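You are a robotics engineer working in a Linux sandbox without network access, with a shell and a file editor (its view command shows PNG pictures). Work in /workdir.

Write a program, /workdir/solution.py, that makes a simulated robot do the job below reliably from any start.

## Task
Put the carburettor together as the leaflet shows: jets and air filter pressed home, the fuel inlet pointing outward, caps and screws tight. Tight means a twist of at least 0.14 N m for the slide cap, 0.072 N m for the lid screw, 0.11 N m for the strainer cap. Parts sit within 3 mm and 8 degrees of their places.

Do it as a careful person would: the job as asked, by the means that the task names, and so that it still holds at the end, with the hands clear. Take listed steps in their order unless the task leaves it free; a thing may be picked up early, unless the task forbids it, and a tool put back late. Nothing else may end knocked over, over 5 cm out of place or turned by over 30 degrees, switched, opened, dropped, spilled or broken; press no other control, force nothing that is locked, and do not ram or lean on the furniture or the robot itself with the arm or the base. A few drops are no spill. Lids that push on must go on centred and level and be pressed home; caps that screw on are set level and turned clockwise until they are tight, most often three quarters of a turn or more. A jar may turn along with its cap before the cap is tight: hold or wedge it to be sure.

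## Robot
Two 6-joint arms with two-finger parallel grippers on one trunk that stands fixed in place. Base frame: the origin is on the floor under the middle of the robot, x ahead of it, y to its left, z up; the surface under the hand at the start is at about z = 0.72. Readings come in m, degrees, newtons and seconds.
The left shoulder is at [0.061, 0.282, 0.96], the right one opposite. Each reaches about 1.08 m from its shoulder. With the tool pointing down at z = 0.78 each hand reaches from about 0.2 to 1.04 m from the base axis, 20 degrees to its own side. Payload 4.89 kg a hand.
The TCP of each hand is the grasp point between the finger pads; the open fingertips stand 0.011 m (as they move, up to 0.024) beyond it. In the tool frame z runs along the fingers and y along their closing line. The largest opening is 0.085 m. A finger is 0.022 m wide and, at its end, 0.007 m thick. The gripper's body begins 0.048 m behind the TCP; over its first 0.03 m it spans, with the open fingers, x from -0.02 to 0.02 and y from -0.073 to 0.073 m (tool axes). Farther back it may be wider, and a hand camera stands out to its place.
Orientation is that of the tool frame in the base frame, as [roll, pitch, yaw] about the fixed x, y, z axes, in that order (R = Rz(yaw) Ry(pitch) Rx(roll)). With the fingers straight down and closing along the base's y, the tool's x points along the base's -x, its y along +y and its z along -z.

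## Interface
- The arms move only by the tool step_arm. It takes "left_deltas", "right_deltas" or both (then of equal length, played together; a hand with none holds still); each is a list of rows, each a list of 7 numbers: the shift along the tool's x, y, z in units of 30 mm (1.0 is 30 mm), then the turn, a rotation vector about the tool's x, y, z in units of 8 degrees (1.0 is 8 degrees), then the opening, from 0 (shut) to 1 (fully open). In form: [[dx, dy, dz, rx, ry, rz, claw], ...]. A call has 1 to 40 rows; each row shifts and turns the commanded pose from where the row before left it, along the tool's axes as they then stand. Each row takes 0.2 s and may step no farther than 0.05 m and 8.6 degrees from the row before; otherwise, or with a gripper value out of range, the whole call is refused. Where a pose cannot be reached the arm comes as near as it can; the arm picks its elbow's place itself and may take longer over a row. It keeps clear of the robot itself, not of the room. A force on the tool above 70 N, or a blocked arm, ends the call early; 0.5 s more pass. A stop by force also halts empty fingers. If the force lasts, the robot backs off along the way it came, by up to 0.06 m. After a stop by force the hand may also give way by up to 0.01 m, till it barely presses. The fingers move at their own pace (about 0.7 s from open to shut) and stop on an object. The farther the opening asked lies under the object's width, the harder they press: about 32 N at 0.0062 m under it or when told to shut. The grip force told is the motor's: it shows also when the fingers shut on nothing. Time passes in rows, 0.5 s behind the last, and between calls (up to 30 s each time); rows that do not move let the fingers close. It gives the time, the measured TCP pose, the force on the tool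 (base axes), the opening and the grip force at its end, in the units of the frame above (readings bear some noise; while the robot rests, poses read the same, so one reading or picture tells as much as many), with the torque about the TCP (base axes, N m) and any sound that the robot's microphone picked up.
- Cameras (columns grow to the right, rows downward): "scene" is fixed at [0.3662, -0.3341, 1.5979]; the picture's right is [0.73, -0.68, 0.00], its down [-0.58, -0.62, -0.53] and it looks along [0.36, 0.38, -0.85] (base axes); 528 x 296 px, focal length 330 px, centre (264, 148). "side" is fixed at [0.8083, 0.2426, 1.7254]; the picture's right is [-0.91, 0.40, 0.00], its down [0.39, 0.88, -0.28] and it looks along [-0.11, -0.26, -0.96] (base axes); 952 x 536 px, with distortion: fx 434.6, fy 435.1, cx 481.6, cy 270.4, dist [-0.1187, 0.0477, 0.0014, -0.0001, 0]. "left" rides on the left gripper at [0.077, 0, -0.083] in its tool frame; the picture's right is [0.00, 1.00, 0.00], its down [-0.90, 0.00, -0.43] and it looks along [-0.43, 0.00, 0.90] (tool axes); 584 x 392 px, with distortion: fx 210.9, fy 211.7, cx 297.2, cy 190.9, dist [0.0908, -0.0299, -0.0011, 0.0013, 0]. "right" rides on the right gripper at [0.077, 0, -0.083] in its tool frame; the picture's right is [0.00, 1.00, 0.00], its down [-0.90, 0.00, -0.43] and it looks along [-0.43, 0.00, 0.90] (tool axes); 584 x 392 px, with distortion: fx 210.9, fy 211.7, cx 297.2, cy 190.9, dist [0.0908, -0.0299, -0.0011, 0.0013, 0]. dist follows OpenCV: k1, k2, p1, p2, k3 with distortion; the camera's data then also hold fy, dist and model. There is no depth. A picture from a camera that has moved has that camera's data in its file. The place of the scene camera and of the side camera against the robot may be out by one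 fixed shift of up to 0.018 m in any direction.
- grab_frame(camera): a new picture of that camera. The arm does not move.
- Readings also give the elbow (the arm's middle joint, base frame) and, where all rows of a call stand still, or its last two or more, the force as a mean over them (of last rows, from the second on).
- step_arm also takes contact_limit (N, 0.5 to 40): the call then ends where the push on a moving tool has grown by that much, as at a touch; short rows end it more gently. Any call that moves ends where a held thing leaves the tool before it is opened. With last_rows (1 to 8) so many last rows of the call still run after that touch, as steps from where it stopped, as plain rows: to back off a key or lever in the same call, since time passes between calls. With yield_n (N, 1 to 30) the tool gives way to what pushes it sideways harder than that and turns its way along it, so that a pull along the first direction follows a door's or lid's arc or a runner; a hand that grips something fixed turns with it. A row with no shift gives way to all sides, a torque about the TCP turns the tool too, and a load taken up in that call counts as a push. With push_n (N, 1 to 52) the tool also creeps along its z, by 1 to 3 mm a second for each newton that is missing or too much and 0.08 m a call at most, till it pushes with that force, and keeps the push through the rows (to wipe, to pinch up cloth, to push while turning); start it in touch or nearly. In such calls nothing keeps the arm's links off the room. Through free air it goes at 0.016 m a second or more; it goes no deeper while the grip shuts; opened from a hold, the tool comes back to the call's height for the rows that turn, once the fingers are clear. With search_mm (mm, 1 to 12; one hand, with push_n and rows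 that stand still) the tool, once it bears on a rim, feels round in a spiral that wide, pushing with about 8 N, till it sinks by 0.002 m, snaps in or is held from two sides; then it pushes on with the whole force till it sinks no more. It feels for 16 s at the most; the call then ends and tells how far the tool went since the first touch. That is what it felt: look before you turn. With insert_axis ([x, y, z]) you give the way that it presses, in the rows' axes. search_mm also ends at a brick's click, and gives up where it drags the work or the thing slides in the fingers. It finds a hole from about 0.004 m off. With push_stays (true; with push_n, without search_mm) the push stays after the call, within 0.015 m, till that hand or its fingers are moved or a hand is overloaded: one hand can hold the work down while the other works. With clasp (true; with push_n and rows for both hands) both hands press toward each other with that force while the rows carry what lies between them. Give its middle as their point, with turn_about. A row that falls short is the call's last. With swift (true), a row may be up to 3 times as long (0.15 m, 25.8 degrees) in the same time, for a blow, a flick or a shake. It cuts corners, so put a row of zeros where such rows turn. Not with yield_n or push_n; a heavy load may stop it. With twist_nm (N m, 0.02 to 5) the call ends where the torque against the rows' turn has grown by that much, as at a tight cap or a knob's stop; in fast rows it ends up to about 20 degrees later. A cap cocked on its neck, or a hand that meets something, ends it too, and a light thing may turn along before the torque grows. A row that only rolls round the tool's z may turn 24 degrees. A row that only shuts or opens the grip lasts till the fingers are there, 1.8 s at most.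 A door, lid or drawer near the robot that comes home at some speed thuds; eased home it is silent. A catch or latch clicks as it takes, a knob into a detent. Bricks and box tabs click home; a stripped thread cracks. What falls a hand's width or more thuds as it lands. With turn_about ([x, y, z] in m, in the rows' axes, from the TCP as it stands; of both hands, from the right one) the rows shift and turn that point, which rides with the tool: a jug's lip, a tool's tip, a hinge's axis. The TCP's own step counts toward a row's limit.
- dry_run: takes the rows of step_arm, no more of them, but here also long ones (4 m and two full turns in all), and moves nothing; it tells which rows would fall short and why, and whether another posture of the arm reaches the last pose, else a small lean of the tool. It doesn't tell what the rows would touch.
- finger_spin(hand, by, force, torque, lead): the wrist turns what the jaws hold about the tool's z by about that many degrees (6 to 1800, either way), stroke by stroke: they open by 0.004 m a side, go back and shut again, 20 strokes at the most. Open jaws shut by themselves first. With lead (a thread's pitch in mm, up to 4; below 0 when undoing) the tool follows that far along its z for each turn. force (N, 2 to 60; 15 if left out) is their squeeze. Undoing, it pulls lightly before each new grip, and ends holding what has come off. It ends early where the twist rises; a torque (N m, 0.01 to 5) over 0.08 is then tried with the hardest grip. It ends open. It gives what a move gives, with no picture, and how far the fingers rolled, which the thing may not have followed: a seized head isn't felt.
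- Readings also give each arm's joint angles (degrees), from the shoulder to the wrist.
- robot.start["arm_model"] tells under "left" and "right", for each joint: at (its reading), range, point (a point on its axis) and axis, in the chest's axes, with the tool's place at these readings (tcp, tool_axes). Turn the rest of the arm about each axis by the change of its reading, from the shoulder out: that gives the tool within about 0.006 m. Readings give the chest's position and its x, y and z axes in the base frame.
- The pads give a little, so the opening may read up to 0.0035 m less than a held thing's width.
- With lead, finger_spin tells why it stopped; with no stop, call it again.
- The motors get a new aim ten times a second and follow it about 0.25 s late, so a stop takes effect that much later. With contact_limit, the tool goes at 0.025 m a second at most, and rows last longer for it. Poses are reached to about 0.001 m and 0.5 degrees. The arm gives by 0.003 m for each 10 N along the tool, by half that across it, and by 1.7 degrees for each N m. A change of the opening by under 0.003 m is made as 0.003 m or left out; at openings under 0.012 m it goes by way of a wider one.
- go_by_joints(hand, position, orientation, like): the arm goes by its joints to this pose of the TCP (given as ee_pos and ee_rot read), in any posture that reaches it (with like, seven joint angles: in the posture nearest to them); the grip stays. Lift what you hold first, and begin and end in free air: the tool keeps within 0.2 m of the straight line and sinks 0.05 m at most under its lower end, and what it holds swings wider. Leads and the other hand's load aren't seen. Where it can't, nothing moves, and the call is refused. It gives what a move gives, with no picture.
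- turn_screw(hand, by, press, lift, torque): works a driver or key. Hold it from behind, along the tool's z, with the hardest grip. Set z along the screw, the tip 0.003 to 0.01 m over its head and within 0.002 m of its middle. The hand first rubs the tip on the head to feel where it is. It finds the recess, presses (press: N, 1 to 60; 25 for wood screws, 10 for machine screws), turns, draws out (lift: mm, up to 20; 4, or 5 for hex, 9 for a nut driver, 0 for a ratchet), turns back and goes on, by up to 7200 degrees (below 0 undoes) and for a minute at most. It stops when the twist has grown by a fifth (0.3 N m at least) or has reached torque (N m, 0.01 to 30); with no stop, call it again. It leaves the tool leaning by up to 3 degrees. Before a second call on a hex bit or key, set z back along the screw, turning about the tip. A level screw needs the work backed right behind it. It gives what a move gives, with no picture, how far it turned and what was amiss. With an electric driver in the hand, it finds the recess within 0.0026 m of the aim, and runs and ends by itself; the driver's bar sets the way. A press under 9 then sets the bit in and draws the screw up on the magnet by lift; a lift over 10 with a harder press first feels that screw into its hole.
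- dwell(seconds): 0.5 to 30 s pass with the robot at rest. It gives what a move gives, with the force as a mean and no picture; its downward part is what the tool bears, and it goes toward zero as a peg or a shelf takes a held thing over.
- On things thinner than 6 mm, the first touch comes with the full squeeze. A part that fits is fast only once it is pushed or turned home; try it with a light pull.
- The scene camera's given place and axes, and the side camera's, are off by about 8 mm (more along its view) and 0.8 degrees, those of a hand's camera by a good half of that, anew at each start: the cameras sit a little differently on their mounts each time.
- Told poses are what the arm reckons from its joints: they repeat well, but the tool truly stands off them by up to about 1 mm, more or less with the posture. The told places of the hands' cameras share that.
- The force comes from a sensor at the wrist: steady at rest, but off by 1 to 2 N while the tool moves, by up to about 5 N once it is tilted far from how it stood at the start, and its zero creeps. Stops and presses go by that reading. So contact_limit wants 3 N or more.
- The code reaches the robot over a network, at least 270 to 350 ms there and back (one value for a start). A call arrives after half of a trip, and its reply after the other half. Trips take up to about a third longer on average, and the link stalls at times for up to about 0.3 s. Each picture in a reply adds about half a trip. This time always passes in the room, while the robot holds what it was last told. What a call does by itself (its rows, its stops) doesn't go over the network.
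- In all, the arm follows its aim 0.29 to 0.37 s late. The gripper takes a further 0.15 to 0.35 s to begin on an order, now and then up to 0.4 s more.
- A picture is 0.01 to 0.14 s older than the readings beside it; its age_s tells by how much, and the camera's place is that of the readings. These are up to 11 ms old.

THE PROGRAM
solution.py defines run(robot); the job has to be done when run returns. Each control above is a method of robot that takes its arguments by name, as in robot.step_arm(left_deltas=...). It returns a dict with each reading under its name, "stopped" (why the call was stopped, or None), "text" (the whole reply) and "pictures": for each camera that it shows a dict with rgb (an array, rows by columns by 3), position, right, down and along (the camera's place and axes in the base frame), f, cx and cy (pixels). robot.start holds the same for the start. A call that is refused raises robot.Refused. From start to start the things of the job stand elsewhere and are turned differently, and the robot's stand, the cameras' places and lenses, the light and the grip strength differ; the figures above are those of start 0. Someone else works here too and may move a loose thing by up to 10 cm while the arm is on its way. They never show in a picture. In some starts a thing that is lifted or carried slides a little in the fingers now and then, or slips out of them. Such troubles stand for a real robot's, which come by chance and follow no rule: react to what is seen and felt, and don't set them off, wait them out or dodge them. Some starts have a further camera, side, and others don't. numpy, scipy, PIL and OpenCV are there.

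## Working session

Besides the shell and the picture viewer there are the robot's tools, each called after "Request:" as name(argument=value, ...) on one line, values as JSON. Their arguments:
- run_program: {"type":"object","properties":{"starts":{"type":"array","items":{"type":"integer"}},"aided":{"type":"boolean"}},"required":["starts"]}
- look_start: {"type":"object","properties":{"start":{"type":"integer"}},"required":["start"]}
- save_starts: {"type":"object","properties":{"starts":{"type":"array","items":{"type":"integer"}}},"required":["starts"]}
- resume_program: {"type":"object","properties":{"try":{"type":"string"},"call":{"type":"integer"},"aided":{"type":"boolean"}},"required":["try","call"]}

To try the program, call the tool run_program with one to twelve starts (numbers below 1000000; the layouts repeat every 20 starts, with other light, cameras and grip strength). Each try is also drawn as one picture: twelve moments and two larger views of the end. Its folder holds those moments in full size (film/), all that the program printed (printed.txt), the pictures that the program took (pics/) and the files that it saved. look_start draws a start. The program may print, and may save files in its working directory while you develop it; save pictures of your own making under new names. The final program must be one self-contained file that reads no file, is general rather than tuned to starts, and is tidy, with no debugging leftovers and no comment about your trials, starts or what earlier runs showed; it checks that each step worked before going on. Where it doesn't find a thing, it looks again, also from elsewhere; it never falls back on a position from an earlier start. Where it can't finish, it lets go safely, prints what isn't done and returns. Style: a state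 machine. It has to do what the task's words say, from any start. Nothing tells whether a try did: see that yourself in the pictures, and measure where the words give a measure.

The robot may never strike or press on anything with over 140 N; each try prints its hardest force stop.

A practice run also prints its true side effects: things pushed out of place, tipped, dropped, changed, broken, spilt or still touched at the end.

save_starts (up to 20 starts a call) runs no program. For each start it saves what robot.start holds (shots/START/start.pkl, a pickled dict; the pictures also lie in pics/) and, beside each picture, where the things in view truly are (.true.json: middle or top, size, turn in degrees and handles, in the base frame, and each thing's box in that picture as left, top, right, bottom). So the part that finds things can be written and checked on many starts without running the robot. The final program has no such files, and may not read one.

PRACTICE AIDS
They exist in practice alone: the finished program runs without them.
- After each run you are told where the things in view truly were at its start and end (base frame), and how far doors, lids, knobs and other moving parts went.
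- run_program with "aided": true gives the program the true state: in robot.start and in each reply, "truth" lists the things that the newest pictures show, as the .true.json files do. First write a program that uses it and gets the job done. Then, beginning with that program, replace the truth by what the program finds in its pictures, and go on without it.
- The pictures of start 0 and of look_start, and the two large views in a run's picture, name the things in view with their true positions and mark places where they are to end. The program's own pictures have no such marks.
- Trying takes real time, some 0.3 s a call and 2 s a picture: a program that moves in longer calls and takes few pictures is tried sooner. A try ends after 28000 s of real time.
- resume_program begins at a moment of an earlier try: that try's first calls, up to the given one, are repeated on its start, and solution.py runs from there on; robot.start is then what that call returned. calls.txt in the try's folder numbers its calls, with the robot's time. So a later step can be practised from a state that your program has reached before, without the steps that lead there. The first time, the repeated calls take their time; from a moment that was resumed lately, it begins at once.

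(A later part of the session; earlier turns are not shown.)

```bash
cd /workdir && cat src/g_skills.py
```

```text
# ----------------------------------------------------------------------------------------- skills

def slant(bearing, elevation):
    return np.cos(np.radians(elevation)) * heading(bearing) + np.sin(np.radians(elevation)) * Z


def bearing_of(v):
    return np.degrees(np.arctan2(v[1], v[0]))


def look_around(hand, solid, skip):
    """Close pictures of a spot from three sides."""
    hand.set_opening(FULL_OPENING)
    points = solid.pose(solid.shape.feelers[:16])
    first = -1 if hand.roll(hand.aim) < 0 else 1
    views = [hand.look_at(points, [slant(180 + first * (roll + off), elevation)
                                   for off, elevation in ((0, 56), (25, 56), (-25, 56), (0, 70), (50, 66), (-50, 66))], skip)
             for roll in (105, 0, -105)]
    return [view for view in views if view]


def shut(hand, part, grip, solid):
    """Closes the fingers on the part and makes sure that they have it."""
    hand.set_opening(grip.width - 2.5 * MM if part.shape is GASKET else 0.0)
    hand.send([], 2)
    least = grip.width - (1.9 * MM if part.shape is GASKET else min(3.5 * MM, grip.width / 2))
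    if not least < hand.width < grip.width + (5 if grip.purpose == ROUGH else 2.5) * MM:
        found = hand.width
        hand.set_opening(grip.opening)
        hand.slide(-0.03 * hand.pose.axis)
        raise Trouble(f"the fingers shut to {found / MM:.1f} mm, not on the {part.name}")
    hand.load, hand.grip, hand.lost = Solid(part.shape, grip.pose.inverse() * solid.pose), grip, False
    part.holder = hand


def let_go(hand, part, slack):
    """Opens the fingers by the slack and draws them well off the part."""
    if part.holder is hand:
        part.solid, part.holder = hand.held, None
    depth, hand.load = finger_reach(0) - hand.load.skin[:, 2].min(), None
    hand.set_opening(max(hand.grip.width, hand.width - MM) + slack)
    hand.slide(-(depth + 0.02) * hand.pose.axis)


def fallen(solid, room):
    """The solid on the ground straight under where it is."""
    return Solid(solid.shape, solid.pose.shifted(-room.headroom(solid.skin) * Z))


def stand_off(grip, solid, gap):
    """The grip's pose, drawn back until the fingertips are so far from the part."""
    depth = finger_reach(grip.width) - grip.pose.local(solid.skin)[:, 2].min()
    return grip.pose.shifted(-(depth + gap) * grip.pose.axis)


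def pick_up(hand, part, grip):
    room, solid = hand.room, part.solid
    hand.set_opening(grip.opening)
    hand.travel(stand_off(grip, solid, 0.012), 0.5 * MM, 0.04)
    view = hand.snap()
    seen, share = refine(solid, [view], spread(1, 1), room.solids([part]))
    note("pre-grasp", share, length(seen.middle - solid.middle) / MM, views=[view], solid=seen)
    if (share < 0.4 or length(seen.middle - solid.middle) > 3 * MM) and not part.doubts(solid.middle):
        hand.slide(-0.04 * hand.pose.axis)
        raise Trouble(f"the {part.name} is no longer where it was")
    way = grip.pose.p - hand.pose.p
    overshoot = 2.5 * MM if grip.grounded else 0.0
    touched = hand.feel(grip.pose.axis * (dot(way, grip.pose.axis) + overshoot))
    short = dot(grip.pose.p - hand.pose.p, grip.pose.axis)
    note("approach", touched, short / MM)
    if touched and short > 2 * MM:
        hand.slide(-0.03 * hand.pose.axis)
        raise Trouble(f"the fingers met something over the {part.name}")
    if touched:
        hand.slide(-grip.pose.axis * (0.3 * MM + finger_reach(grip.width) - finger_reach(grip.opening)))
    shut(hand, part, grip, solid)
    if hand.slide(0.03 * Z):
        raise Trouble(f"the {part.name} did not come up")


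def passing_room(giver, grip):
    """How much room the taker's fingers have beside the giver's."""
    taker = Solid(gripper(grip.opening), grip.pose)
    return min(a.shape.gap_to(a.pose.local(b.skin)) for a, b in ((taker, giver.fingers), (giver.fingers, taker)))


def passing_grips(giver, grips):
    """The grips that keep clear of the giver's fingers; those that close across the giver's cost least."""
    for grip in grips:
        grip.opening = grip.width + 9 * MM
        spare = passing_room(giver, grip)
        grip.cost += 2 * abs(dot(grip.pose.R[:, 1], giver.pose.R[:, 1])) - min(spare / MM, 2)
        if spare > 0 and lies_between(grip, giver.held):
            yield grip


def meeting_pose(giver, grips):
    """A pose for the giver, with both hands near to straight down, at which the taker can come to the part."""
    taker, room, options = giver.other, giver.room, []
    for grip in sorted(grips, key=lambda grip: grip.cost)[:8]:
        relative = giver.pose.inverse() * grip.pose
        between = frame(Z - relative.axis, (0.6, 0.8, 0.1))
        for bearing, elevation, spin in itertools.product((0, 25, -25, 50, -50), (0, 15, -15, 35, -35), range(0, 360, 15)):
            axes = frame(slant(bearing - 90 * giver.sign, elevation), Z) @ turn(Z, spin) @ between.T
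            lean = max(angle(axes[:, 2], -Z), angle(axes @ relative.axis, -Z))
            options.append((lean / 10 + abs(bearing) / 40 + grip.cost, axes, relative, grip))
    giver_spare = giver.checker()
    for _, axes, relative, grip in sorted(options, key=lambda option: option[0])[:1500]:
        for place in itertools.product((-0.14, -0.06), (-0.03,), (0.14, 0.2, 0.28)):
            pose = Pose(room.body(place), axes)
            takes = [pose * relative * Pose(-back * Z) for back in (0, 0.06)]
            if any(hand.links(p) is None or abs(hand.roll(p)) > 150 for hand, p in ((giver, pose), *zip([taker] * 2, takes))):
                continue
            taker_spare = taker.checker(width=grip.opening, rival_pose=pose, meeting=True)
            if giver_spare(pose) > 0.015 and taker_spare(takes[0]) > 0 and taker_spare(takes[1]) > 0.015:
                return pose, pose * relative
    raise Trouble("the hands cannot meet")


def pass_on(giver, part, make_grips):
    """The other hand takes the part over, with one of the grips that make_grips offers."""
    taker = giver.other
    taker.park()
    pose, planned = meeting_pose(giver, list(passing_grips(giver, make_grips(part, giver.held))))
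    giver.travel(pose)
    taker.set_opening(0.05)
    waiting = stand_off(Grip(READY, planned, part.top[1]), giver.held, 0.022)
    across = giver.pose.R[:, 1] * np.sign(dot(giver.pose.R[:, 1], Z - X))
    views = [taker.look_at(planned(finger_reach(0) * Z)[None],
                           [unit(side * across - ahead * planned.axis) for side in (1, -1) for ahead in (0.6, 0.9, 1.3)]),
             taker.look([waiting * Pose(-back * Z, turn(Z, roll)) for back in (0, 0.015, 0.03) for roll in (0, 15, -15)], 0.005)]
    views = [view for view in views if view]
    seen, share = track(giver.held, giver.pose, views, [giver.fingers])
    note("passing", len(views), share, giver.held.pose.step_to(seen.pose), views=views, solid=seen)
    if len(views) < 2 or share < 0.25:
        raise Trouble(f"the {part.name} does not show in the fingers")
    giver.hold(seen)
    grips = [grip for grip in passing_grips(giver, make_grips(part, seen))
             if taker.checker(width=grip.opening, meeting=True)(grip.pose) > 0]
    if not grips:
        raise Trouble(f"the {part.name} has slid too far into the fingers")
    grip = min(grips, key=lambda grip: grip.cost + length(planned.step_to(grip.pose)[3:]) * 2)
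    taker.set_opening(grip.opening)
    taker.follow([stand_off(grip, seen, 0.008)], 0.4 * MM)
    touched = taker.feel(grip.pose.axis * dot(grip.pose.p - taker.pose.p, grip.pose.axis))
    note("taker", touched, taker.pose.local(grip.pose.p) / MM)
    if touched and length(grip.pose.p - taker.pose.p) > 1.5 * MM:
        taker.slide(-0.03 * taker.pose.axis)
        raise Trouble("the hands met too soon")
    shut(taker, part, grip, seen)
    let_go(giver, part, 12 * MM)
    giver.park()


def free_spots(room, part):
    """Places on the board with nothing near them, the handiest first."""
    spots = room.body(np.array(list(itertools.product(range(-100, 71, 10), range(-320, 321, 10), [0]))) * MM)
    cloud = room.cloud([part])[::7]
    spare = np.array([length((cloud - spot)[:, :2]).min() for spot in spots]) - part.shape.reach
    spare[BODY.pieces[0].distance(room.body.local(spots) + 4 * MM * Z) < 0.02] = 0
    return spots[np.argsort(length(spots - part.holder.tips) / 15 - np.minimum(spare, 0.035))]


def set_down(hand, part, poses):
    """Lowers the part to the ground in the first of the tool poses that has room, and lets go."""
    spare = hand.checker(width=hand.width + 10 * MM, carrying=False)
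    for pose in poses:
        lowest = hand.room.headroom(pose(np.vstack([hand.load.skin, gripper(hand.width).skin])))
        pose = pose.shifted((0.012 - lowest) * Z)
        if spare(pose) > 6 * MM and hand.plan(pose):
            hand.travel(pose)
            hand.feel(-0.016 * Z)
            let_go(hand, part, 10 * MM)
            return
    raise Trouble(f"there is no room to put the {part.name} down")


def put_down(part):
    """Sets the part down on a free spot of the board, as it is held."""
    hand = part.holder
    hand.other.park()
    set_down(hand, part, (Pose(spot - axes @ hand.load.middle, axes) for spot in free_spots(hand.room, part)[:12]
                          for axes in (turn(Z, yaw) @ hand.pose.R for yaw in (0, 45, -45, 90, -90, 180))))


def over_seat(room, part, height, spin):
    """The part's pose on its seat's axis, with its foot at this height."""
    return room.body * Pose((*part.seat[:2], height), turn(Z, spin))


def fitting_spin(hand, part, load):
    """Of the ways round in which the part may go in, the one that suits the hand best, and what it costs."""
    spare = hand.checker([part], hand.grip.width + 5 * MM if hand.load else part.top[1] + 5 * MM, carrying=False)
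    options = [(np.inf, 0)]
    for spin in range(0, 360, 15 if part.shape.is_round else 180 if part.two_ended else 360):
        pose = over_seat(hand.room, part, part.release + 4 * MM, spin) * load.inverse()
        room_left = min(spare(pose), spare(pose.shifted(0.03 * Z)))
        if room_left > 0.5 * MM:
            awkward = abs(hand.roll(pose) - STROKE) if part.fit == CAP else angle(pose.R[:, 0], hand.sign * Y - X)
            options.append((max(4 - room_left / MM, 0) + awkward / 60, spin))
    return min(options)[::-1]


def measure_held(hand, part):
    """Finds the held part against the body, with the hand's own camera and from the side with the other."""
    room, other = hand.room, hand.other
    foot = hand.held.skin[np.argsort(hand.held.skin[:, 2])[:150:10]]
    side = bearing_of(hand.pose.R[:, 1] * np.sign(dot(hand.pose.R[:, 1], other.sign * Y - 0.8 * X)))
    other.set_opening(FULL_OPENING)
    views = [hand.snap(), other.look_at(foot, [slant(side + off, elevation) for elevation in (28, 40)
                                               for off in (30, -30, 15, -15, 45, -45, 0, 150, -150)])]
    screens = [hand.fingers, *(solid for solid in room.solids() if solid.shape not in FITTINGS)]
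    views = [register(view, room.body, [hand.held] + [s for s in screens if s.shape is not BODY]) for view in views if view]
    seen, share = track(hand.held, hand.pose, views, screens)
    note("held", len(views), share, hand.held.pose.step_to(seen.pose), views=views, solid=seen)
    if share < 0.25:
        raise Trouble(f"the {part.name} does not show in the fingers")
    hand.hold(seen)


def look_on_body(hand, part):
    """Measures a part that sits on the carburettor; gives its place and the share of its edges that showed."""
    room = hand.room
    screens = room.solids([part])
    views = [register(view, room.body, [part.solid] + [s for s in screens if s.shape is not BODY])
             for view in look_around(hand, part.solid, [part])]
    seen, share = refine(part.solid, views, spread(1, 2), screens, (4, 3, 2, 2, 1.5, 1.2))
    note("seated", len(views), share, views=views, solid=seen)
    return seen, share


def square_up(hand, part):
    """Squeezes the gasket into line with the flange under it, across both pairs of flanks."""
    seat, width = over_seat(hand.room, part, part.seat[2], 0), part.top[1]
    spare = hand.checker([part], width + 9 * MM)
    for skew in (FLANK_ANGLE, -FLANK_ANGLE):
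        pose = max((tips_at(seat(-2.5 * MM * Z), frame(-Z, seat.R @ heading(skew + flip)), width) for flip in (0, 180)),
                   key=lambda pose: min(spare(pose), 2 * MM) - abs(hand.roll(pose)) * 1e-6)
        hand.set_opening(width + 9 * MM)
        hand.travel(pose.shifted(0.015 * Z), approach=0.03)
        if not hand.feel(-0.015 * Z):
            hand.set_opening(width - 3 * MM)
            hand.set_opening(width + 9 * MM)
        hand.slide(0.04 * Z)


def fingers_over(hand, point, width, skip):
    """An upright tool pose with the fingertips at the point, turned to where there is most room."""
    spare = hand.checker(skip, width)
    poses = [tips_at(point, down(yaw), width) for yaw in range(0, 360, 15)]
    return max(poses, key=lambda pose: min(spare(pose.shifted(3 * MM * Z)) / MM, 3)
               - abs(hand.roll(pose) - hand.roll(hand.aim)) / 90)


def touch(hand, point, skip=(), force=0.0, above=0.014):
    """Comes down on a point with the shut fingers, and presses if asked; gives how far over it they stop."""
    hand.set_opening(0.0)
    hand.travel(fingers_over(hand, point, 0.0, skip).shifted(above * Z), approach=0.02)
    hand.feel(-(above + 7 * MM) * Z)
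    first = hand.tips[2] - point[2]
    if force and abs(first) < 6 * MM:
        hand.feel(-(max(first, 0) + force / STIFFNESS + 4 * MM) * Z, force, 0.002)
    excess = hand.tips[2] - point[2]
    note("touch", first / MM, excess / MM, hand.force)
    hand.slide(0.03 * Z)
    return excess


def press_on(hand, part, force=0.0):
    """How much too high the part's top stands after a touch or a press."""
    return touch(hand, hand.room.body((*part.seat[:2], part.crown)), [part], force, max(part.entry - part.seat[2], 0.014))


def tighten(hand, torque, idle, push):
    """Turns clockwise in small steps until the wrist feels the torque; tells whether it did."""
    for _ in range(min(14, int(hand.roll(hand.aim) + 170) // 5)):
        hand.twist(5, push_n=push)
        note("twist", hand.moment[2] - idle, hand.room.height(hand.tips) / MM)
        if hand.moment[2] - idle >= torque:
            return True
    return False
```

```bash
cd /workdir && cat src/e_arm.py
```

```text
# ------------------------------------------------------------------------------------ arms and room

UPPER_ARM, FOREARM, WRIST_OFFSET, WRIST_LINK, HAND_LENGTH = 0.425, 0.392, 0.134, 0.0998, 0.2422
CAMERA = np.array([0.077, 0.0, -0.083])
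FULL_OPENING = 0.085
STIFFNESS = 2500.0
DETOURS = 300


def down(yaw):
    """Tool axes with the fingers straight down; at yaw 0 the camera is on the robot's side."""
    return frame(-Z, -heading(yaw))


class Room:
    """All that the arms must keep clear of, placed from the carburettor body."""

    def __init__(self, parts):
        self.body = self.leaflet = None
        self.parts = parts

    def solids(self, skip=()):
        fixed = [Solid(shape, self.body) for shape in [BODY] + FITTINGS]
        return fixed + [part.solid for part in self.parts if part.solid and not part.holder and part not in skip]

    def cloud(self, skip=()):
        return np.vstack([solid.skin for solid in self.solids(skip)])

    def floor_gap(self, points):
        local = self.body.local(points)
        return np.min([piece.distance(local) for piece in (BOARD, BENCH, BODY.pieces[0])], 0)

    def furniture_gap(self, points):
        local = self.body.local(points)
        return np.minimum(np.min([piece.distance(local) for piece in (WALL, *CLUTTER)], 0),
                          LEAFLET.distance(self.leaflet.local(points)))

    def height(self, point):
        """How high a point is over the board."""
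        return self.body.local(point)[..., 2]

    def headroom(self, points):
        """How far the points may sink before one of them meets the ground."""
        local = self.body.local(points)
        return min(np.min(local[:, 2] - GROUND.under(local + 1.5 * MM * side)) for side in (X, -X, Y, -Y))


class Hand:
    """One arm: its readings, its kinematics, collision-free travel and its camera."""

    def __init__(self, robot, side, room):
        self.robot, self.side, self.room = robot, side, room
        self.sign = 1 if side == "left" else -1
        self.shoulder = np.add(robot.start["chest position"], robot.start["arm_model"][side]["point"][0])
        self.other = None
        self.mount, self.wood, self.offset = Pose(), np.array([150.0, 115.0, 75.0]), np.zeros(3)
        self.load, self.grip, self.lost, self.snapped = None, None, False, False
        self.read(robot.start)
        self.aim, self.opening = self.pose, FULL_OPENING

    def read(self, reply):
        """Takes over a reply's readings; offset makes both arms agree on where the body is."""
        side = self.side
        axes = Rotation.from_euler("xyz", reply[side + "_ee_rot"], degrees=True).as_matrix()
        self.pose = Pose(reply[side + "_ee_pos"] + self.offset, axes)
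        self.force, self.moment = np.array(reply[side + "_wrist_force"]), np.array(reply[side + "_moment"])
        self.width, self.reply = reply[side + "_gripper_width"], reply
        return reply

    def shift_frame(self, by):
        self.offset, self.aim, self.pose = self.offset + by, self.aim.shifted(by), self.pose.shifted(by)

    @property
    def fingers(self):
        return Solid(gripper(self.width), self.pose)

    @property
    def tips(self):
        return self.pose(finger_reach(self.width) * Z)

    @property
    def held(self):
        return Solid(self.load.shape, self.pose * self.load.pose)

    def hold(self, solid):
        self.load = Solid(solid.shape, self.pose.inverse() * solid.pose)

    # Kinematics

    def wrist_axes(self, p, pointing):
        """The arm's heading, its sideways axis and the middle wrist axis for a tool place and direction."""
        x, y, _ = p - HAND_LENGTH * pointing - self.shoulder
        ahead = heading(np.degrees(np.arctan2(y, x) + self.sign * np.arcsin(WRIST_OFFSET / max(np.hypot(x, y), 0.14))))
        sideways = np.cross(Z, ahead)
        return ahead, sideways, unit(np.cross(pointing, sideways))

    def roll(self, pose):
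        """The last joint's angle, counted anticlockwise as seen from the wrist."""
        zero = -self.wrist_axes(pose.p, pose.axis)[2]
        return np.degrees(np.arctan2(dot(np.cross(zero, pose.R[:, 0]), -pose.axis), dot(zero, pose.R[:, 0])))

    def rolled(self, p, pointing, roll):
        return Pose(p, turn(-pointing, roll) @ frame(pointing, -self.wrist_axes(p, pointing)[2]))

    def links(self, pose):
        """Balls (x, y, z, radius) that fill the arm at this tool pose; None where it cannot be reached."""
        ahead, sideways, middle = self.wrist_axes(pose.p, pose.axis)
        wrist = pose.p - HAND_LENGTH * pose.axis
        bend = wrist - WRIST_LINK * middle
        out, up = dot(bend - self.shoulder, ahead), bend[2] - self.shoulder[2]
        cosine = (out ** 2 + up ** 2 - UPPER_ARM ** 2 - FOREARM ** 2) / (2 * UPPER_ARM * FOREARM)
        if not -0.85 < cosine < 0.97 or abs(self.roll(pose)) > 168 or abs(dot(sideways, pose.axis)) > 0.93:
            return None
        elbow_angle = np.arccos(cosine)
        lean = np.arctan2(out, up) - np.arctan2(FOREARM * np.sin(elbow_angle), UPPER_ARM + FOREARM * cosine)
        pitch = np.degrees(lean + elbow_angle - np.arctan2(dot(middle, ahead), middle[2])) + 90
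        if not 10 < pitch < 230:
            return None
        outward = self.sign * sideways
        elbow = self.shoulder + UPPER_ARM * (np.sin(lean) * ahead + np.cos(lean) * Z)
        knuckle = bend + WRIST_OFFSET * outward
        bones = [(self.shoulder - 0.138 * outward, elbow - 0.138 * outward, 0.065, 6), (elbow, knuckle, 0.05, 8),
                 (knuckle + 0.008 * outward, bend, 0.052, 4), (bend - 0.015 * middle, wrist, 0.052, 3),
                 (wrist - 0.015 * pose.axis, wrist + 0.09 * pose.axis, 0.05, 4)]
        return np.vstack([np.c_[np.linspace(a, b, n), np.full(n, radius)] for a, b, radius, n in bones])

    def checker(self, skip=(), width=None, floor=True, carrying=True, rival_pose=None, meeting=False):
        """A function that tells how much room a tool pose has to spare, up to 2 cm; below zero is none."""
        room, other, shape = self.room, self.other, gripper(self.width if width is None else width)
        cloud, rival_pose = room.cloud(skip), rival_pose or other.pose
        rival_arm, rival_hand = other.links(rival_pose), rival_pose(gripper(other.width).skin)
        if other.load and not meeting:
            rival_hand = np.vstack([rival_hand, rival_pose(other.load.skin)])

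        def spare(pose):
            balls = self.links(pose)
            if balls is None:
                return -1.0
            centres, radii, skin = balls[:, :3], balls[:, 3], pose(shape.skin)
            gaps = [0.02, np.min(np.minimum(room.furniture_gap(centres), room.floor_gap(centres)) - radii) - 8 * MM,
                    room.furniture_gap(skin).min() - 2 * MM,
                    room.floor_gap(skin if floor else skin[shape.skin[:, 2] < -0.01]).min(),
                    np.min(length(skin[::4, None] - centres[6:14]) - radii[6:14]) - 0.02,
                    np.min(length(rival_hand[::9, None] - centres) - radii) - 0.02,
                    shape.gap_to(pose.local(rival_hand)) - (0 if meeting else 8 * MM)]
            if rival_arm is not None:
                gaps += [np.min(length(centres[:, None] - rival_arm[:, :3]) - radii[:, None] - rival_arm[:, 3]) - 0.025,
                         np.min(shape.distance(pose.local(rival_arm[:, :3])) - rival_arm[:, 3]) - 0.02]
            if min(gaps) < -0.02:
                return min(gaps)
            gaps.append(shape.gap_to(pose.local(cloud)))
            low = balls[room.height(centres) - radii < 0.15]
            if len(low):
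                gaps.append(np.min(length(cloud[::15, None] - low[:, :3]) - low[:, 3]) - 8 * MM)
            if self.load and carrying:
                carried = Solid(self.load.shape, pose * self.load.pose)
                gaps += [room.floor_gap(carried.skin[::3]).min(), room.furniture_gap(carried.skin[::3]).min(),
                         carried.shape.gap_to(carried.pose.local(cloud)),
                         carried.shape.gap_to(carried.pose.local(rival_hand))]
            return min(gaps)

        return spare

    # Motion

    def leg(self, start, goal, step=0.035, degrees=7.0):
        """Poses along a straight line on which the wrist rolls the way that its joint allows."""
        rolls, tip = (self.roll(start), self.roll(goal)), angle(start.axis, goal.axis)
        count = int(max(1, length(goal.p - start.p) / step + 1, (tip + abs(rolls[1] - rolls[0])) / degrees + 1))
        while True:
            poses = [start] + [self.rolled(start.p + t * (goal.p - start.p),
                                           turn(np.cross(start.axis, goal.axis), t * tip) @ start.axis,
                                           rolls[0] + t * (rolls[1] - rolls[0]))
                                for t in np.arange(1, count + 1) / count]
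            if max(length(a.step_to(b)[3:]) for a, b in zip(poses, poses[1:])) < np.radians(degrees + 1):
                return poses[1:]
            count += 1 + count // 4

    def routes(self, start, goal):
        """Ways from one pose to another as lists of corners: the short ones first, then random detours."""
        def over_the_top(ends, height, back):
            over = [pose.shifted(max(height - self.room.height(pose.p), 0) * (Z - back / height * X)) for pose in ends]
            middle = self.rolled((over[0].p + over[1].p) / 2 - back * X, -Z, (self.roll(start) + self.roll(goal)) / 2)
            return ([ends[0], over[0], *between, over[1], ends[1], goal] for between in ([], [middle]))

        def beside(pose):
            pointing = unit(pose.axis - RANDOM.uniform(0, 1.5) * Z)
            shift = RANDOM.uniform(0, 1) * (RANDOM.normal(size=3) * 0.06 - 0.06 * pose.axis)
            return self.rolled(pose.p + shift, pointing, self.roll(pose))

        yield [goal]
        for height, drawn, back in itertools.product((0.15, 0.19, 0.25, 0.33, 0.4), (0.0, 0.08), (0.0, 0.06, 0.15)):
            yield from over_the_top([pose.shifted(-drawn * pose.axis) for pose in (start, goal)], height, back)
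        for _ in range(DETOURS):
            yield from over_the_top([beside(start), goal.shifted(-RANDOM.choice((0, 0.08)) * goal.axis)],
                                    RANDOM.uniform(0.12, 0.4), RANDOM.uniform(-0.03, 0.15))

    def plan(self, goal, persist=False):
        """The corners of a clear way to the goal, or None; the room to spare has to grow away from both ends."""
        spare = self.checker()
        at_start, at_goal = spare(self.aim), spare(goal)
        if at_goal < 0:
            return None
        for margin, growth, tries in ((0.012, 0.15, 61), (4 * MM, 0.03, None))[:1 + persist]:
            def is_clear(pose):
                return spare(pose) >= min(margin, at_start + growth * length(pose.p - self.aim.p) - 1.5 * MM,
                                          at_goal + growth * length(pose.p - goal.p) - 1.5 * MM)

            for corners in itertools.islice(self.routes(self.aim, goal), tries):
                if all(map(is_clear, corners)) and all(
                        is_clear(pose) for a, b in zip([self.aim] + corners, corners) for pose in self.leg(a, b, 0.015, 8)):
                    return corners
        return None

    def send(self, poses, rest=2, **options):
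        """Plays the poses as rows, then rests; returns why the robot stopped short, if it did."""
        rows = []
        for pose in poses:
            step = self.aim.inverse() * pose
            rows.append([*(step.p / 0.03), *(Rotation.from_matrix(step.R).as_rotvec(degrees=True) / 8)])
            self.aim = pose
        rows = [[float(v) for v in (*row, self.opening / FULL_OPENING)] for row in rows + [[0] * 6] * rest]
        for first in range(0, len(rows), 40):
            reply = self.read(self.robot.step_arm(**{self.side + "_deltas": rows[first:first + 40]}, **options))
            self.snapped = self.snapped or "heard: snap" in reply["text"]
            if reply["stopped"]:
                self.aim, self.lost = self.pose, self.lost or "left the tool" in reply["stopped"]
                return reply["stopped"]
        return None

    def follow(self, corners, tolerance=0.7 * MM):
        """Moves through free air and makes up for what the arm is off at the end."""
        poses, start = [], self.aim
        for corner in corners:
            if length(start.step_to(corner)) > 1e-4:
                leg = self.leg(start, corner)
                poses += leg[:-1] + self.leg(([start] + leg)[-2], corner, 0.012) + [corner]
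            start = corner
        stopped = self.send(poses)
        for attempt in range(4):
            error = self.pose.step_to(corners[-1])
            if stopped or length(error[:3]) > 0.03:
                self.aim = self.pose
                raise Trouble(f"the {self.side} arm did not get through: {stopped or 'it fell short'}")
            if attempt == 3 or length(error[:3]) < tolerance and length(error[3:]) < np.radians(0.4):
                break
            self.aim = self.pose
            stopped = self.send(self.leg(self.aim, corners[-1]))

    def travel(self, goal, tolerance=0.7 * MM, approach=0.0):
        """Goes to the goal by a clear way; if it can, the last stretch runs along the fingers."""
        corners = self.plan(goal.shifted(-approach * goal.axis)) or self.plan(goal, persist=True)
        if corners is None:
            raise Trouble(f"no clear way for the {self.side} arm")
        self.follow(corners + [goal], tolerance)

    def slide(self, by, step=0.01, **options):
        """A straight move without planning, for use close to the work."""
        count = int(length(by) / step) + 1
        return self.send([self.aim.shifted(np.multiply(by, (k + 1) / count)) for k in range(count)], **options)

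    def feel(self, by, force=4.0, step=0.004):
        """A slow straight move that ends at a touch; tells whether there was one."""
        return self.slide(by, step, contact_limit=force) is not None

    def search(self, force, radius=3):
        """Feels round for the hole that the held part bears beside, and pushes it in."""
        self.send([], 6, push_n=force, search_mm=radius, insert_axis=[float(v) for v in -self.aim.R[2]])
        self.aim = self.pose

    def twist(self, degrees, step=20, **options):
        """Rolls the tool clockwise as seen from the wrist."""
        count = int(abs(degrees) / step) + 1
        return self.send([self.aim * Pose(R=turn(Z, degrees * (k + 1) / count)) for k in range(count)], **options)

    def set_opening(self, width):
        width = float(np.clip(width, 0, FULL_OPENING))
        if width != self.opening:
            self.opening = width
            self.send([], 3)

    def park(self):
        place = Pose((0.38, 0.32 * self.sign, 1.04), down(0))
        if length(self.pose.step_to(place)) > 0.03:
            self.travel(place, 0.02)

    # Looking

    def view(self, picture):
        return View(dict(picture, position=picture["position"] + self.offset), self.mount, self.wood, self.pose, self.width)

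    def snap(self):
        return self.view(self.robot.grab_frame(camera=self.side)["pictures"][self.side])

    def look(self, poses, margin=0.01):
        """Takes a picture from the first of the poses that can be reached safely."""
        spare = self.checker()
        poses = list(itertools.islice((pose for pose in poses if spare(pose) >= margin), 12))
        for pose, persist in [(pose, False) for pose in poses] + [(pose, True) for pose in poses[:2]]:
            corners = self.plan(pose, persist)
            if corners:
                self.follow(corners, 0.01)
                return self.snap()
        return None

    def look_at(self, points, directions, skip=()):
        """Takes a close picture of the points, from an early one of the directions if the view is open."""
        target, options = points.mean(0), []
        farther = max(length(points - target).max() - 0.05, 0)
        screens = self.room.solids(skip) + [self.other.fingers, Solid(LEAFLET_SHAPE, self.room.leaflet)]
        for rank, toward in enumerate(directions):
            hidden = np.any([screen.hides(target + 0.15 * toward, points) for screen in screens], 0).mean()
            for distance, bearing, off_axis in itertools.product((0.13, 0.15, 0.18, 0.22), range(1, 360, 30), (0, 12, 24)):
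                axes = frame(-toward, heading(bearing)) @ turn(Y, off_axis)
                pose = Pose(target + (distance + farther) * toward - axes @ CAMERA, axes)
                cost = (distance / 0.02 + max(angle(pose.axis, -Z) - 20, 0) / 15 + abs(off_axis - 12) / 24
                        + abs(self.roll(pose) - self.roll(self.aim)) / 120 + rank / 3 + 6 * hidden)
                options.append((cost, pose))
        return self.look(pose for _, pose in sorted(options, key=lambda option: option[0]))
```

```bash
cd /workdir && cat dev/common.py dev/full.py dev/dv.py tmp/ed.py dev/mk.sh
```

```text
import pickle,os,time,builtins,glob
def print(*a):
    with open("log.txt","a") as f: builtins.print(*a,file=f)
np.set_printoptions(precision=4,suppress=True,linewidth=190)
class Spy:
    """Counts calls and keeps the newest truth."""
    def __init__(s,robot,n=0): s.r=robot; s.n=n; s.start=robot.start; s.Refused=robot.Refused; s.truth={}; s.alltruth={}; s.t0=time.time(); s.clock=0
    def __getattr__(s,name):
        f=getattr(s.r,name)
        def g(**k):
            s.n+=1; o=f(**k); s.last=o; s.clock=o.get('clock',s.clock)
            if name=='grab_frame' and 'truth' in o:
                T={}
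                for t in o['truth']: T.setdefault(t['name'],[]).append(t)
                s.truth=T
                for k,v in T.items():
                    old=[t for t in s.alltruth.get(k,[]) if k=='lid screw' and len(v)==1 and length(np.subtract(t['centre'],v[0]['centre']))>0.003][-1:]
                    s.alltruth[k]=old+v
            ex=[l for l in extra(o) if l.strip() and 'changed by as much as was asked' not in l]
            if ex and name!='grab_frame': print(f'      [{s.n} {name}]',' | '.join(l[:400] for l in ex))
            return o
        return g
SPY=None
def extra(o):
    return [l for l in o['text'].split('\n') if not l.startswith(('left_','right_','chest','clock','left joints','right joints'))]
TRUE_NAMES={'spring':'slide spring','gasket':'lid gasket','lid':'chamber lid','near lid screw':'lid screw','far lid screw':'lid screw','screwdriver':'cross screwdriver','strainer':'fuel strainer'}
SHAPE_NAMES={SLIDE:'throttle slide',SPRING:'slide spring',SLIDE_CAP:'slide cap',MAIN_JET:'main jet',IDLE_JET:'idle jet',FLOAT:'float',GASKET:'lid gasket',LID:'chamber lid',SCREW:'lid screw',SCREWDRIVER:'cross screwdriver',STRAINER:'fuel strainer',STRAINER_CAP:'strainer cap',FILTER:'air filter'}
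def crop(v,mid,half=0.025,size=200,solid=None,gamma=0.8):
    mid=np.array(mid); d=unit(mid-v.pose.p); ex=unit(np.cross(v.pose.R[:,1],d)); ey=np.cross(d,ex); res=2*half/size
    t=(np.arange(size)-size/2)*res; px=v.project(mid+t[None,:,None]*ex+t[:,None,None]*ey).astype(np.float32)
    im=cv2.remap(v.rgb,px,None,cv2.INTER_CUBIC)[:,:,::-1]; im=(255*(im/255.)**gamma).astype(np.uint8).copy()
    if solid is not None:
        o=visible_outline(v,solid); r=solid.pose(o.points)-v.pose.p; Q=v.pose.p+r*(dot(mid-v.pose.p,d)/dot(r,d))[:,None]-mid
        for x,y,k in zip(Q@ex/res+size/2,Q@ey/res+size/2,o.outer): cv2.circle(im,(int(round(x)),int(round(y))),0,(255,0,255) if k==0 else (0,255,0),-1)
    return im
def fmt(x):
    if isinstance(x,np.ndarray) and x.shape==(6,): return f'{(x[:3]*1e3).round(1)}mm {np.degrees(x[3:]).round(1)}deg'
    if isinstance(x,np.ndarray): return str(x.round(2))
    if isinstance(x,(float,np.floating)): return f'{x:.2f}'
    return str(x)
def note(*a,views=None,solid=None):
    tail=''
    if solid is not None and SPY.truth.get(SHAPE_NAMES.get(solid.shape)):
        t=min(SPY.truth[SHAPE_NAMES[solid.shape]],key=lambda t:length(t['centre']-solid.middle))
        tail=f" | err {((solid.middle-t['centre'])*1e3).round(1)} tilt {angle(solid.pose.axis,Z):.0f}/{t['tilt']}"
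    print(f'   {SPY.n}:',*map(fmt,a),tail)
    if views and solid is not None:
        name=f'n{SPY.n:04d}_{a[0]}'
        cv2.imwrite(name+'.png',np.hstack([crop(v,solid.middle,max(solid.shape.reach*1.4,0.018),220,solid) for v in views]))
        pickle.dump(dict(views=[pack(v) for v in views],shape=SHAPE_NAMES.get(solid.shape),pose=(solid.pose.p,solid.pose.R),job=freeze(JOB),truth=SPY.alltruth),open(name+'.pkl','wb'))
def dump(tag,views):
    pickle.dump(dict(views=[pack(v) for v in views],job=freeze(JOB),truth=SPY.alltruth),open(f'n{SPY.n:04d}_{tag}.pkl','wb'))
def pack(view):
    return dict(png=cv2.imencode('.png',view.rgb)[1],told=(view.told.p,view.told.R),pose=(view.pose.p,view.pose.R),focal=view.focal,centre=view.centre,lens=view.lens,wood=view.wood,
        tool=(view.fingers.pose.p,view.fingers.pose.R),width=view.width)
def pp(p): return None if p is None else (p.p,p.R)
def up(p): return None if p is None else Pose(*p)
def freeze(job):
    simple={k:v for k,v in job.__dict__.items() if isinstance(v,(int,float,str,bool,np.floating)) or v is None}
    return dict(n=SPY.n,model=SPY.start['arm_model'],body=pp(job.room.body),leaflet=pp(job.room.leaflet),simple=simple,part=job.part and job.part.name,rest=pp(job.resting_place),hand=job.hand and job.hand.side,
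        hands={h.side:dict(mount=pp(h.mount),wood=h.wood,offset=h.offset,aim=pp(h.aim),pose=pp(h.pose),width=h.width,opening=h.opening,load=h.load and pp(h.load.pose),grip=h.grip and (h.grip.purpose,pp(h.grip.pose),h.grip.width,h.grip.cost,h.grip.opening,h.grip.grounded)) for h in job.hands},
        parts={p.name:dict(pose=p.solid and pp(p.solid.pose),holder=p.holder and p.holder.side,done=p.done,tight=p.tight,placed=p.placed,leads=p.false_leads,seat=p.seat,entry=p.entry,release=p.release) for p in job.room.parts})
def thaw(job,d):
    job.room.body,job.room.leaflet=up(d['body']),up(d['leaflet']); job.calibrated=True; job.__dict__.update(d['simple']); job.resting_place=up(d.get('rest'))
    H={h.side:h for h in job.hands}; job.hand=H.get(d.get('hand'))
    for p in job.room.parts:
        e=d['parts'][p.name]; p.solid=e['pose'] and Solid(p.shape,up(e['pose'])); p.holder=e['holder'] and H[e['holder']]; p.done=e['done']; p.tight=e.get('tight',False); p.placed=e.get('placed',False); p.false_leads=e.get('leads',[])
        if p.fit==TOOL: p.seat=e['seat']
        if p.name==d['part']: job.part=p
    for h in job.hands:
        e=d['hands'][h.side]; h.mount,h.wood,h.offset,h.opening=up(e['mount']),e['wood'],e['offset'],e['opening']
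        h.read(SPY.start); h.aim=up(e['aim'])
        h.load=e['load'] and Solid(job.part.shape,up(e['load']))
        if e['grip']: g=e['grip']; h.grip=Grip(g[0],up(g[1]),*g[2:])
JOB=None
def begin(robot,resume=None,state=None):
    """resume: path of a checkpoint."""
    global SPY,JOB
    d=resume and pickle.load(open(resume,'rb'))
    if d: robot.start['arm_model']=d['model']
    if state: d['state']=state
    SPY=Spy(robot,d['n'] if d else 0); JOB=Assembly(SPY)
    if d: thaw(JOB,d)
    return JOB,(getattr(JOB,d['state']) if d and 'state' in d else JOB.calibrate)
def play(job,state,until=None):
    step=job.step
    while state:
        name=state.__name__
        if until and until(job,name): break
        d=freeze(job); d['state']=name
        if not os.path.exists(f'c{SPY.n:04d}.pkl'): pickle.dump(d,open(f'c{SPY.n:04d}.pkl','wb'))
        print(f'{SPY.n} {name} {job.part.name if job.part else ""}  t={SPY.clock:.0f} real={time.time()-SPY.t0:.0f}')
        state=step(state)
    d=freeze(job); d['state']=state.__name__ if state else None; os.path.exists(f'c{SPY.n:04d}.pkl') or pickle.dump(d,open(f'c{SPY.n:04d}.pkl','wb')); print('END',SPY.n,d['state'],f'real={time.time()-SPY.t0:.0f}')
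def tr(*names,cam='side'):
    SPY.grab_frame(camera=cam)
    for n in names:
        for t in SPY.truth.get(n,[]): print('   TRUE',n,((np.array(t['centre'])-JOB.room.body.p)*1e3).round(1),t['yaw'],t['tilt'],(np.array(t['foot_top_z'])*1e3-732).round())
def rep(h,tag=''):
    print('   ',tag,'tips',np.round(h.room.body.local(h.tips)*1e3,1),'roll',round(h.roll(h.pose)),'F',h.force,'M',h.moment,'w',h.width,h.reply[h.side+'_grasp_force'])
def run(robot):
    play(*begin(robot))
import sys,pickle,glob,json,time,builtins
import numpy as np
for _f in sorted(glob.glob('/workdir/src/[a-y]_*.py'))+['/workdir/dev/common.py']: exec(compile(open(_f).read(),_f,'exec'))
print=builtins.print
def note(*a,views=None,solid=None): print('  ',*map(fmt,a))
def shot_truth(s):
    th={}
    for f in glob.glob(f'/workdir/shots/{s%20}/pics/*.true.json'):
        for t in json.load(open(f))['things']: th.setdefault(t['name'],{})[tuple(t['centre'])]=t
    return {k:list(v.values()) for k,v in th.items()}
def shot_body(s):
    g=shot_truth(s)['lid gasket'][0]['centre']; return Pose([g[0]-.05,g[1]-.225,.732])
def show(im,name='tmp/a.png'): cv2.imwrite('/workdir/'+name,im)
def tile(ims,cols):
    h=max(i.shape[0] for i in ims); w=max(i.shape[1] for i in ims)
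    ims=[np.pad(i,((0,h-i.shape[0]),(0,w-i.shape[1]),(0,0))) for i in ims]
    while len(ims)%cols: ims.append(ims[0]*0)
    return np.vstack([np.hstack(ims[i:i+cols]) for i in range(0,len(ims),cols)])
def unpack(d):
    told=Pose(*d['told']); rgb=d['rgb'] if 'rgb' in d else cv2.imdecode(d['png'],1)
    pic=dict(rgb=rgb,position=told.p,right=told.R[:,0],down=told.R[:,1],along=told.R[:,2],f=d['focal'][0],fy=d['focal'][1],cx=d['centre'][0],cy=d['centre'][1],dist=d['lens'])
    return View(pic,told.inverse()*Pose(*d['pose']),d['wood'],Pose(*d['tool']),d['width'])
def load_view(f): return unpack(pickle.load(open(f,'rb')))
def load_run(s,run='014'):
    d=pickle.load(open(f'/workdir/runs/{run}_start{s}/state.pkl','rb'))
    return Pose(*d['body']),[load_view(f) for f in sorted(glob.glob(f'/workdir/runs/{run}_start{s}/survey_*.pkl'))]
def near_views(views,p,n=4):
    p=np.array(p); return sorted([v for v in views if v.sees(p[None])[0]],key=lambda v:length(v.pose.p-p))[:n]
class Fake:
    """A robot that goes wherever it is told."""
    Refused=ValueError
    def __init__(s,d):
        s.poses={k:Pose(e['pose'][0]-e['offset'],e['pose'][1]) for k,e in d['hands'].items()}; s.w={k:e['width'] for k,e in d['hands'].items()}
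        s.start=dict(s.reply(),arm_model=d['model']); s.start['chest position']=[0,0,.96]
    def reply(s):
        o=dict(stopped=None,text='')
        for k,p in s.poses.items():
            o.update({k+'_ee_pos':p.p,k+'_ee_rot':Rotation.from_matrix(p.R).as_euler('xyz',degrees=True),k+'_wrist_force':[0,0,0],k+'_moment':[0,0,0],k+'_gripper_width':s.w[k],k+'_grasp_force':0})
        return o
    def step_arm(s,**k):
        for side in s.poses:
            for r in k.get(side+'_deltas',[]):
                s.poses[side]=s.poses[side]*Pose(np.array(r[:3])*.03,Rotation.from_rotvec(np.array(r[3:6])*8,degrees=True).as_matrix())
                if r[6]>0: s.w[side]=r[6]*.085
        return s.reply()
def offline(f):
    d=pickle.load(open('/workdir/runs/'+f+'.pkl','rb')); n=d if 'job' in d else None; d=d.get('job',d)
    global SPY,JOB
    r=Fake(d); SPY=Spy(r); JOB=Assembly(r); thaw(JOB,d)
    if n:
        shape=[k for k,v in SHAPE_NAMES.items() if v==n['shape']][0]
        return JOB,[unpack(v) for v in n['views']],Solid(shape,Pose(*n['pose']))
    return JOB
def load_note(f):
    """(views, solid, truth, frozen job) of a note file, without building a job."""
    n=pickle.load(open(f,'rb')); shape=[k for k,v in SHAPE_NAMES.items() if v==n['shape']][0]
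    return [unpack(v) for v in n['views']],Solid(shape,Pose(*n['pose'])),n.get('truth'),n['job']
def notes(kind,name=None,runs='03[8-9]*'):
    out=[]
    for f in sorted(glob.glob(f'/workdir/runs/{runs}/n*_{kind}.pkl')):
        if name is None or pickle.load(open(f,'rb'))['shape']==name: out.append(f)
    return out
def sub(f,a,b,n=1):
    f=f if '/' in f else [g for g in __import__('glob').glob('/workdir/src/*.py') if g.split('/')[-1].startswith(f)][0]
    s=open(f).read(); assert s.count(a)>=1,(f,a[:80]); assert n==0 or s.count(a)==1,('several',f,a[:80]); open(f,'w').write(s.replace(a,b))
def between(f,a,b,new):
    f=f if '/' in f else [g for g in __import__('glob').glob('/workdir/src/*.py') if g.split('/')[-1].startswith(f)][0]
    s=open(f).read(); i=s.index(a); j=s.index(b,i+1) if b else len(s); open(f,'w').write(s[:i]+new+s[j:])
#!/bin/bash
cd /workdir; cat src/[a-y]_*.py dev/common.py "$@" > solution.py; python3 -m py_compile solution.py && rm -rf __pycache__
```

```bash
cd /workdir && sed -n 30,175p runs/039_start44/log.txt | cut -c1-200
```

```text
113 carry throttle slide  t=281 real=786
113 align throttle slide  t=281 real=786
   119: held 2 0.82 [-2.  -0.2 -0.6]mm [0.  0.1 0. ]deg  | err [-1.1  1.3 -0.1] tilt 0/1
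121 insert throttle slide  t=319 real=808
   126: lowered False [-0.46 -0.08 59.17] [-0.2  0.3 -0.3] 
126 release throttle slide  t=328 real=814
128 press_home throttle slide  t=332 real=815
   132: touch 0.30 0.30 [-1.1 -0.9  0.7] 
   TRUE throttle slide [ 0.7 -0.7 59.3] -145.0 0 [42. 78.]
134 choose throttle slide  t=345 real=822
134 locate spring  t=345 real=822
   142: locate 3 1.13 0.52  | err [-0.7  1.4  0.4] tilt 0/0
142 pick spring  t=372 real=835
   142: grip right ready 23.00 0 0.02 False 
   145: pre-grasp 0.79 0.66  | err [-0.1  1.7  0.3] tilt 0/0
   146: approach False 0.29 
pick: the fingers shut to 13.7 mm, not on the spring
150 recover spring  t=397 real=847
152 locate spring  t=400 real=848
   160: locate 3 1.27 0.36  | err [-0.4  1.4  0.2] tilt 0/0
160 pick spring  t=418 real=859
   160: grip right ready 23.00 0 0.02 False 
   164: pre-grasp 0.74 0.18  | err [-0.6  1.4  0.3] tilt 0/0
   165: approach False 0.10 
168 carry spring  t=440 real=872
168 align spring  t=440 real=872
   174: held 2 0.66 [-0.1  0.2  0.3]mm [0. 0. 0.]deg  | err [-0.5  0.7  2.5] tilt 0/7
175 insert spring  t=474 real=892
   180: lowered True [-0.08 -0.35 67.47] [-0.2  0.8 -1. ] 
      [181 step_arm] the right tool went since the first touch: [0.0032, 0.0022, -0.0002] | stopped in row 6 (right hand): it sank and bears again, or is held from two sides; the commanded pose is now
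   181: searched [ 2.78  1.36 64.08] [-1.2  0.3 -0.3] 
181 release spring  t=492 real=906
183 press_home spring  t=496 real=908
   187: touch -0.60 -0.60 [-0.4 -0.8  1.1] 
   TRUE slide spring [ 0.7 -0.7 71.3] -29.0 0 [56. 88.]
189 choose spring  t=508 real=914
189 locate slide cap  t=508 real=914
   196: locate 3 1.14 1.25  | err [-0.3  1.2  0.2] tilt 24/26
196 pick slide cap  t=530 real=923
   197: grip right rough 46.00 0.80 0.00 False 
   202: pre-grasp 0.81 0.79  | err [-0.3  1.  -0.6] tilt 24/26
   203: approach False -0.02 
206 carry slide cap  t=560 real=934
206 set_aside slide cap  t=560 real=934
211 locate slide cap  t=572 real=940
   218: locate 3 1.29 9.42  | err [-0.   1.2 -0.2] tilt 0/0
218 pick slide cap  t=593 real=949
   218: grip right ready 46.00 0 0.01 False 
   224: pre-grasp 0.70 0.59  | err [-0.   0.9 -0.7] tilt 0/0
   225: approach False 0.38 
228 carry slide cap  t=620 real=960
228 align slide cap  t=620 real=960
   236: held 2 0.66 [-0.2  0.4 -0.2]mm [-0.1 -0.  -0. ]deg  | err [-0.1  0.9 -0.2] tilt 0/0
237 insert slide cap  t=658 real=982
   242: lowered True [-0.04  0.3  80.59] [ 0.6 -1.1  0.5] 
242 screw_on slide cap  t=667 real=986
   243: stroke False [-0.16 -0.41 79.49] [-1.  -1.3  3.9] 0.03 
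   249: stroke False [ 0.11 -0.36 78.89] [-1.4 -1.4  3.8] 0.04 
   257: stroke False [-0.11 -0.13 78.19] [-1.  -0.8  3.5] 0.02 
      [263 step_arm] stopped in row 30 (right hand): the torque grew by the amount asked; the commanded pose is now the measured one
   263: stroke True [ 0.68 -0.42 77.49] [-0.3 -0.6  0.5] -0.14 
   264: twist 0.18 81.82 
   265: twist 0.21 81.82 
265 release slide cap  t=748 real=1037
267 press_home slide cap  t=753 real=1039
   271: touch -0.30 -0.30 [-0.9 -0.4  1.1] 
   TRUE slide cap [ 0.7 -0.7 88.3] -10.0 0 [ 78. 100.]
273 choose slide cap  t=764 real=1045
273 locate main jet  t=764 real=1045
   280: locate 3 1.13 0.69  | err [-0.2  1.7  0.2] tilt 85/84
280 pick main jet  t=789 real=1055
   280: grip right passing 17.30 0.25 0.00 True 
   283: pre-grasp 0.77 0.17  | err [-0.   1.8  0.3] tilt 85/84
   284: approach True -0.66 
288 carry main jet  t=808 real=1065
288 hand_over main jet  t=808 real=1065
   294: passing 2 0.86 [-0.1 -1.1 -0.8]mm [ 0.7  0.  -0. ]deg  | err [-0.5 -0.6 -0.3] tilt 42/42
   300: taker False [-0.18 -0.13 -1.05] 
305 align main jet  t=852 real=1094
   311: held 2 0.74 [-0.2 -1.8  1.4]mm [ 0.1 -0.  -0. ]deg  | err [-0.1  1.2 -0.5] tilt 0/0
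312 insert main jet  t=885 real=1113
   317: lowered True [ 14.   -33.89  62.86] [-1.1  0.1  0.5] 
      [318 step_arm] the left tool went since the first touch: [-0.0007, 0.0, 0.0002] | stopped in row 6 (left hand): it sank and bears again, or is held from two sides; the commanded pose is now the 
   318: searched [ 13.93 -34.07  41.67] [ 0.5 -0.1  0.5] 
318 release main jet  t=901 real=1122
320 press_home main jet  t=906 real=1123
      [324 step_arm] heard: snap
   324: touch 1.50 0.30 [-3.2 -0.2  4.9] 
   TRUE main jet [ 14.7 -34.7  60.3] -118.0 0 [42. 79.]
326 choose main jet  t=919 real=1131
326 locate idle jet  t=919 real=1131
   333: locate 3 1.31 0.83  | err [-0.7  0.7  0.6] tilt 90/90
333 pick idle jet  t=944 real=1141
   333: grip right passing 16.00 0.00 0.00 True 
   339: pre-grasp 0.82 0.40  | err [-0.8  0.6  0.2] tilt 90/90
   340: approach True -0.67 
344 carry idle jet  t=968 real=1152
344 hand_over idle jet  t=968 real=1152
   353: passing 2 0.85 [-0.2 -0.3  0.3]mm [ 0. -0.  0.]deg  | err [-0.4 -0.3 -0.8] tilt 45/43
   359: taker False [-0.55  0.   -0.16] 
364 align idle jet  t=1022 real=1180
   374: held 2 0.80 [-1.2 -2.7  1.6]mm [-2.2 -0.   0. ]deg  | err [-0.7  0.6  0.5] tilt 2/0
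375 insert idle jet  t=1061 real=1202
   380: lowered True [-14.28 -33.99  63.36] [0.1 0.6 0.1] 
      [381 step_arm] the left tool went since the first touch: [-0.0007, 0.0003, 0.0001] | stopped in row 6 (left hand): it sank and bears again, or is held from two sides; the commanded pose is now t
   381: searched [-14.42 -34.04  50.65] [-1.6  0.9  1.8] 
381 release idle jet  t=1076 real=1210
383 press_home idle jet  t=1080 real=1211
      [387 step_arm] heard: snap
   387: touch 1.40 0.30 [-2.9 -0.5  4.5] 
   TRUE idle jet [-13.3 -34.7  64.3] 160.0 0 [50. 79.]
389 choose idle jet  t=1094 real=1220
389 locate float  t=1094 real=1220
   396: locate 3 0.97 0.34  | err [-0.8  1.1 -1.2] tilt 0/0
396 pick float  t=1117 real=1231
   396: grip left ready 42.00 0 0.01 False 
   401: pre-grasp 0.77 0.36  | err [-0.9  1.1 -1.5] tilt 1/0
   402: approach False -0.26 
405 carry float  t=1146 real=1241
405 align float  t=1146 real=1241
   413: held 2 0.60 [-1.8  0.1  2.3]mm [-1.  -1.1  0. ]deg  | err [-1.   1.3  0.7] tilt 1/0
415 insert float  t=1182 real=1262
   420: lowered True [ 0.61 53.35 64.23] [-1.   0.3  1.5] 
420 release float  t=1191 real=1266
422 press_home float  t=1196 real=1267
   425: touch -0.30 -0.30 [-0.5  0.3  1.5] 
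   TRUE float [ 0.7 53.3 56.3] 99.0 0 [40. 74.]
427 choose float  t=1206 real=1272
427 locate gasket  t=1206 real=1272
   434: locate 3 1.60 0.48  | err [-0.8  1.  -0.1] tilt 1/0
434 pick gasket  t=1228 real=1282
   434: grip left ready 60.00 4.41 0.54 False 
   441: pre-grasp 0.99 0.33  | err [-0.7  1.2  0. ] tilt 0/0
   442: approach False -0.45 
445 carry gasket  t=1260 real=1292
445 align gasket  t=1260 real=1292
   455: held 2 0.82 [-2.7 -1.4  0.1]mm [-0.   0.  -0.1]deg  | err [-0.6  0.8  0.1] tilt 1/1
456 insert gasket  t=1312 real=1330
      [461 step_arm] stopped in row 1 (left hand): the held thing left the tool; the commanded pose is now the measured one
   461: lowered True [ 0.4  54.09 79.34] [-0.2  0.   1.4] 
insert: the gasket does not go in
462 recover gasket  t=1322 real=1335
464 locate gasket  t=1326 real=1336
   471: locate failed 0.00 
locate: the gasket is not to be seen
471 recover gasket  t=1345 real=1349
```

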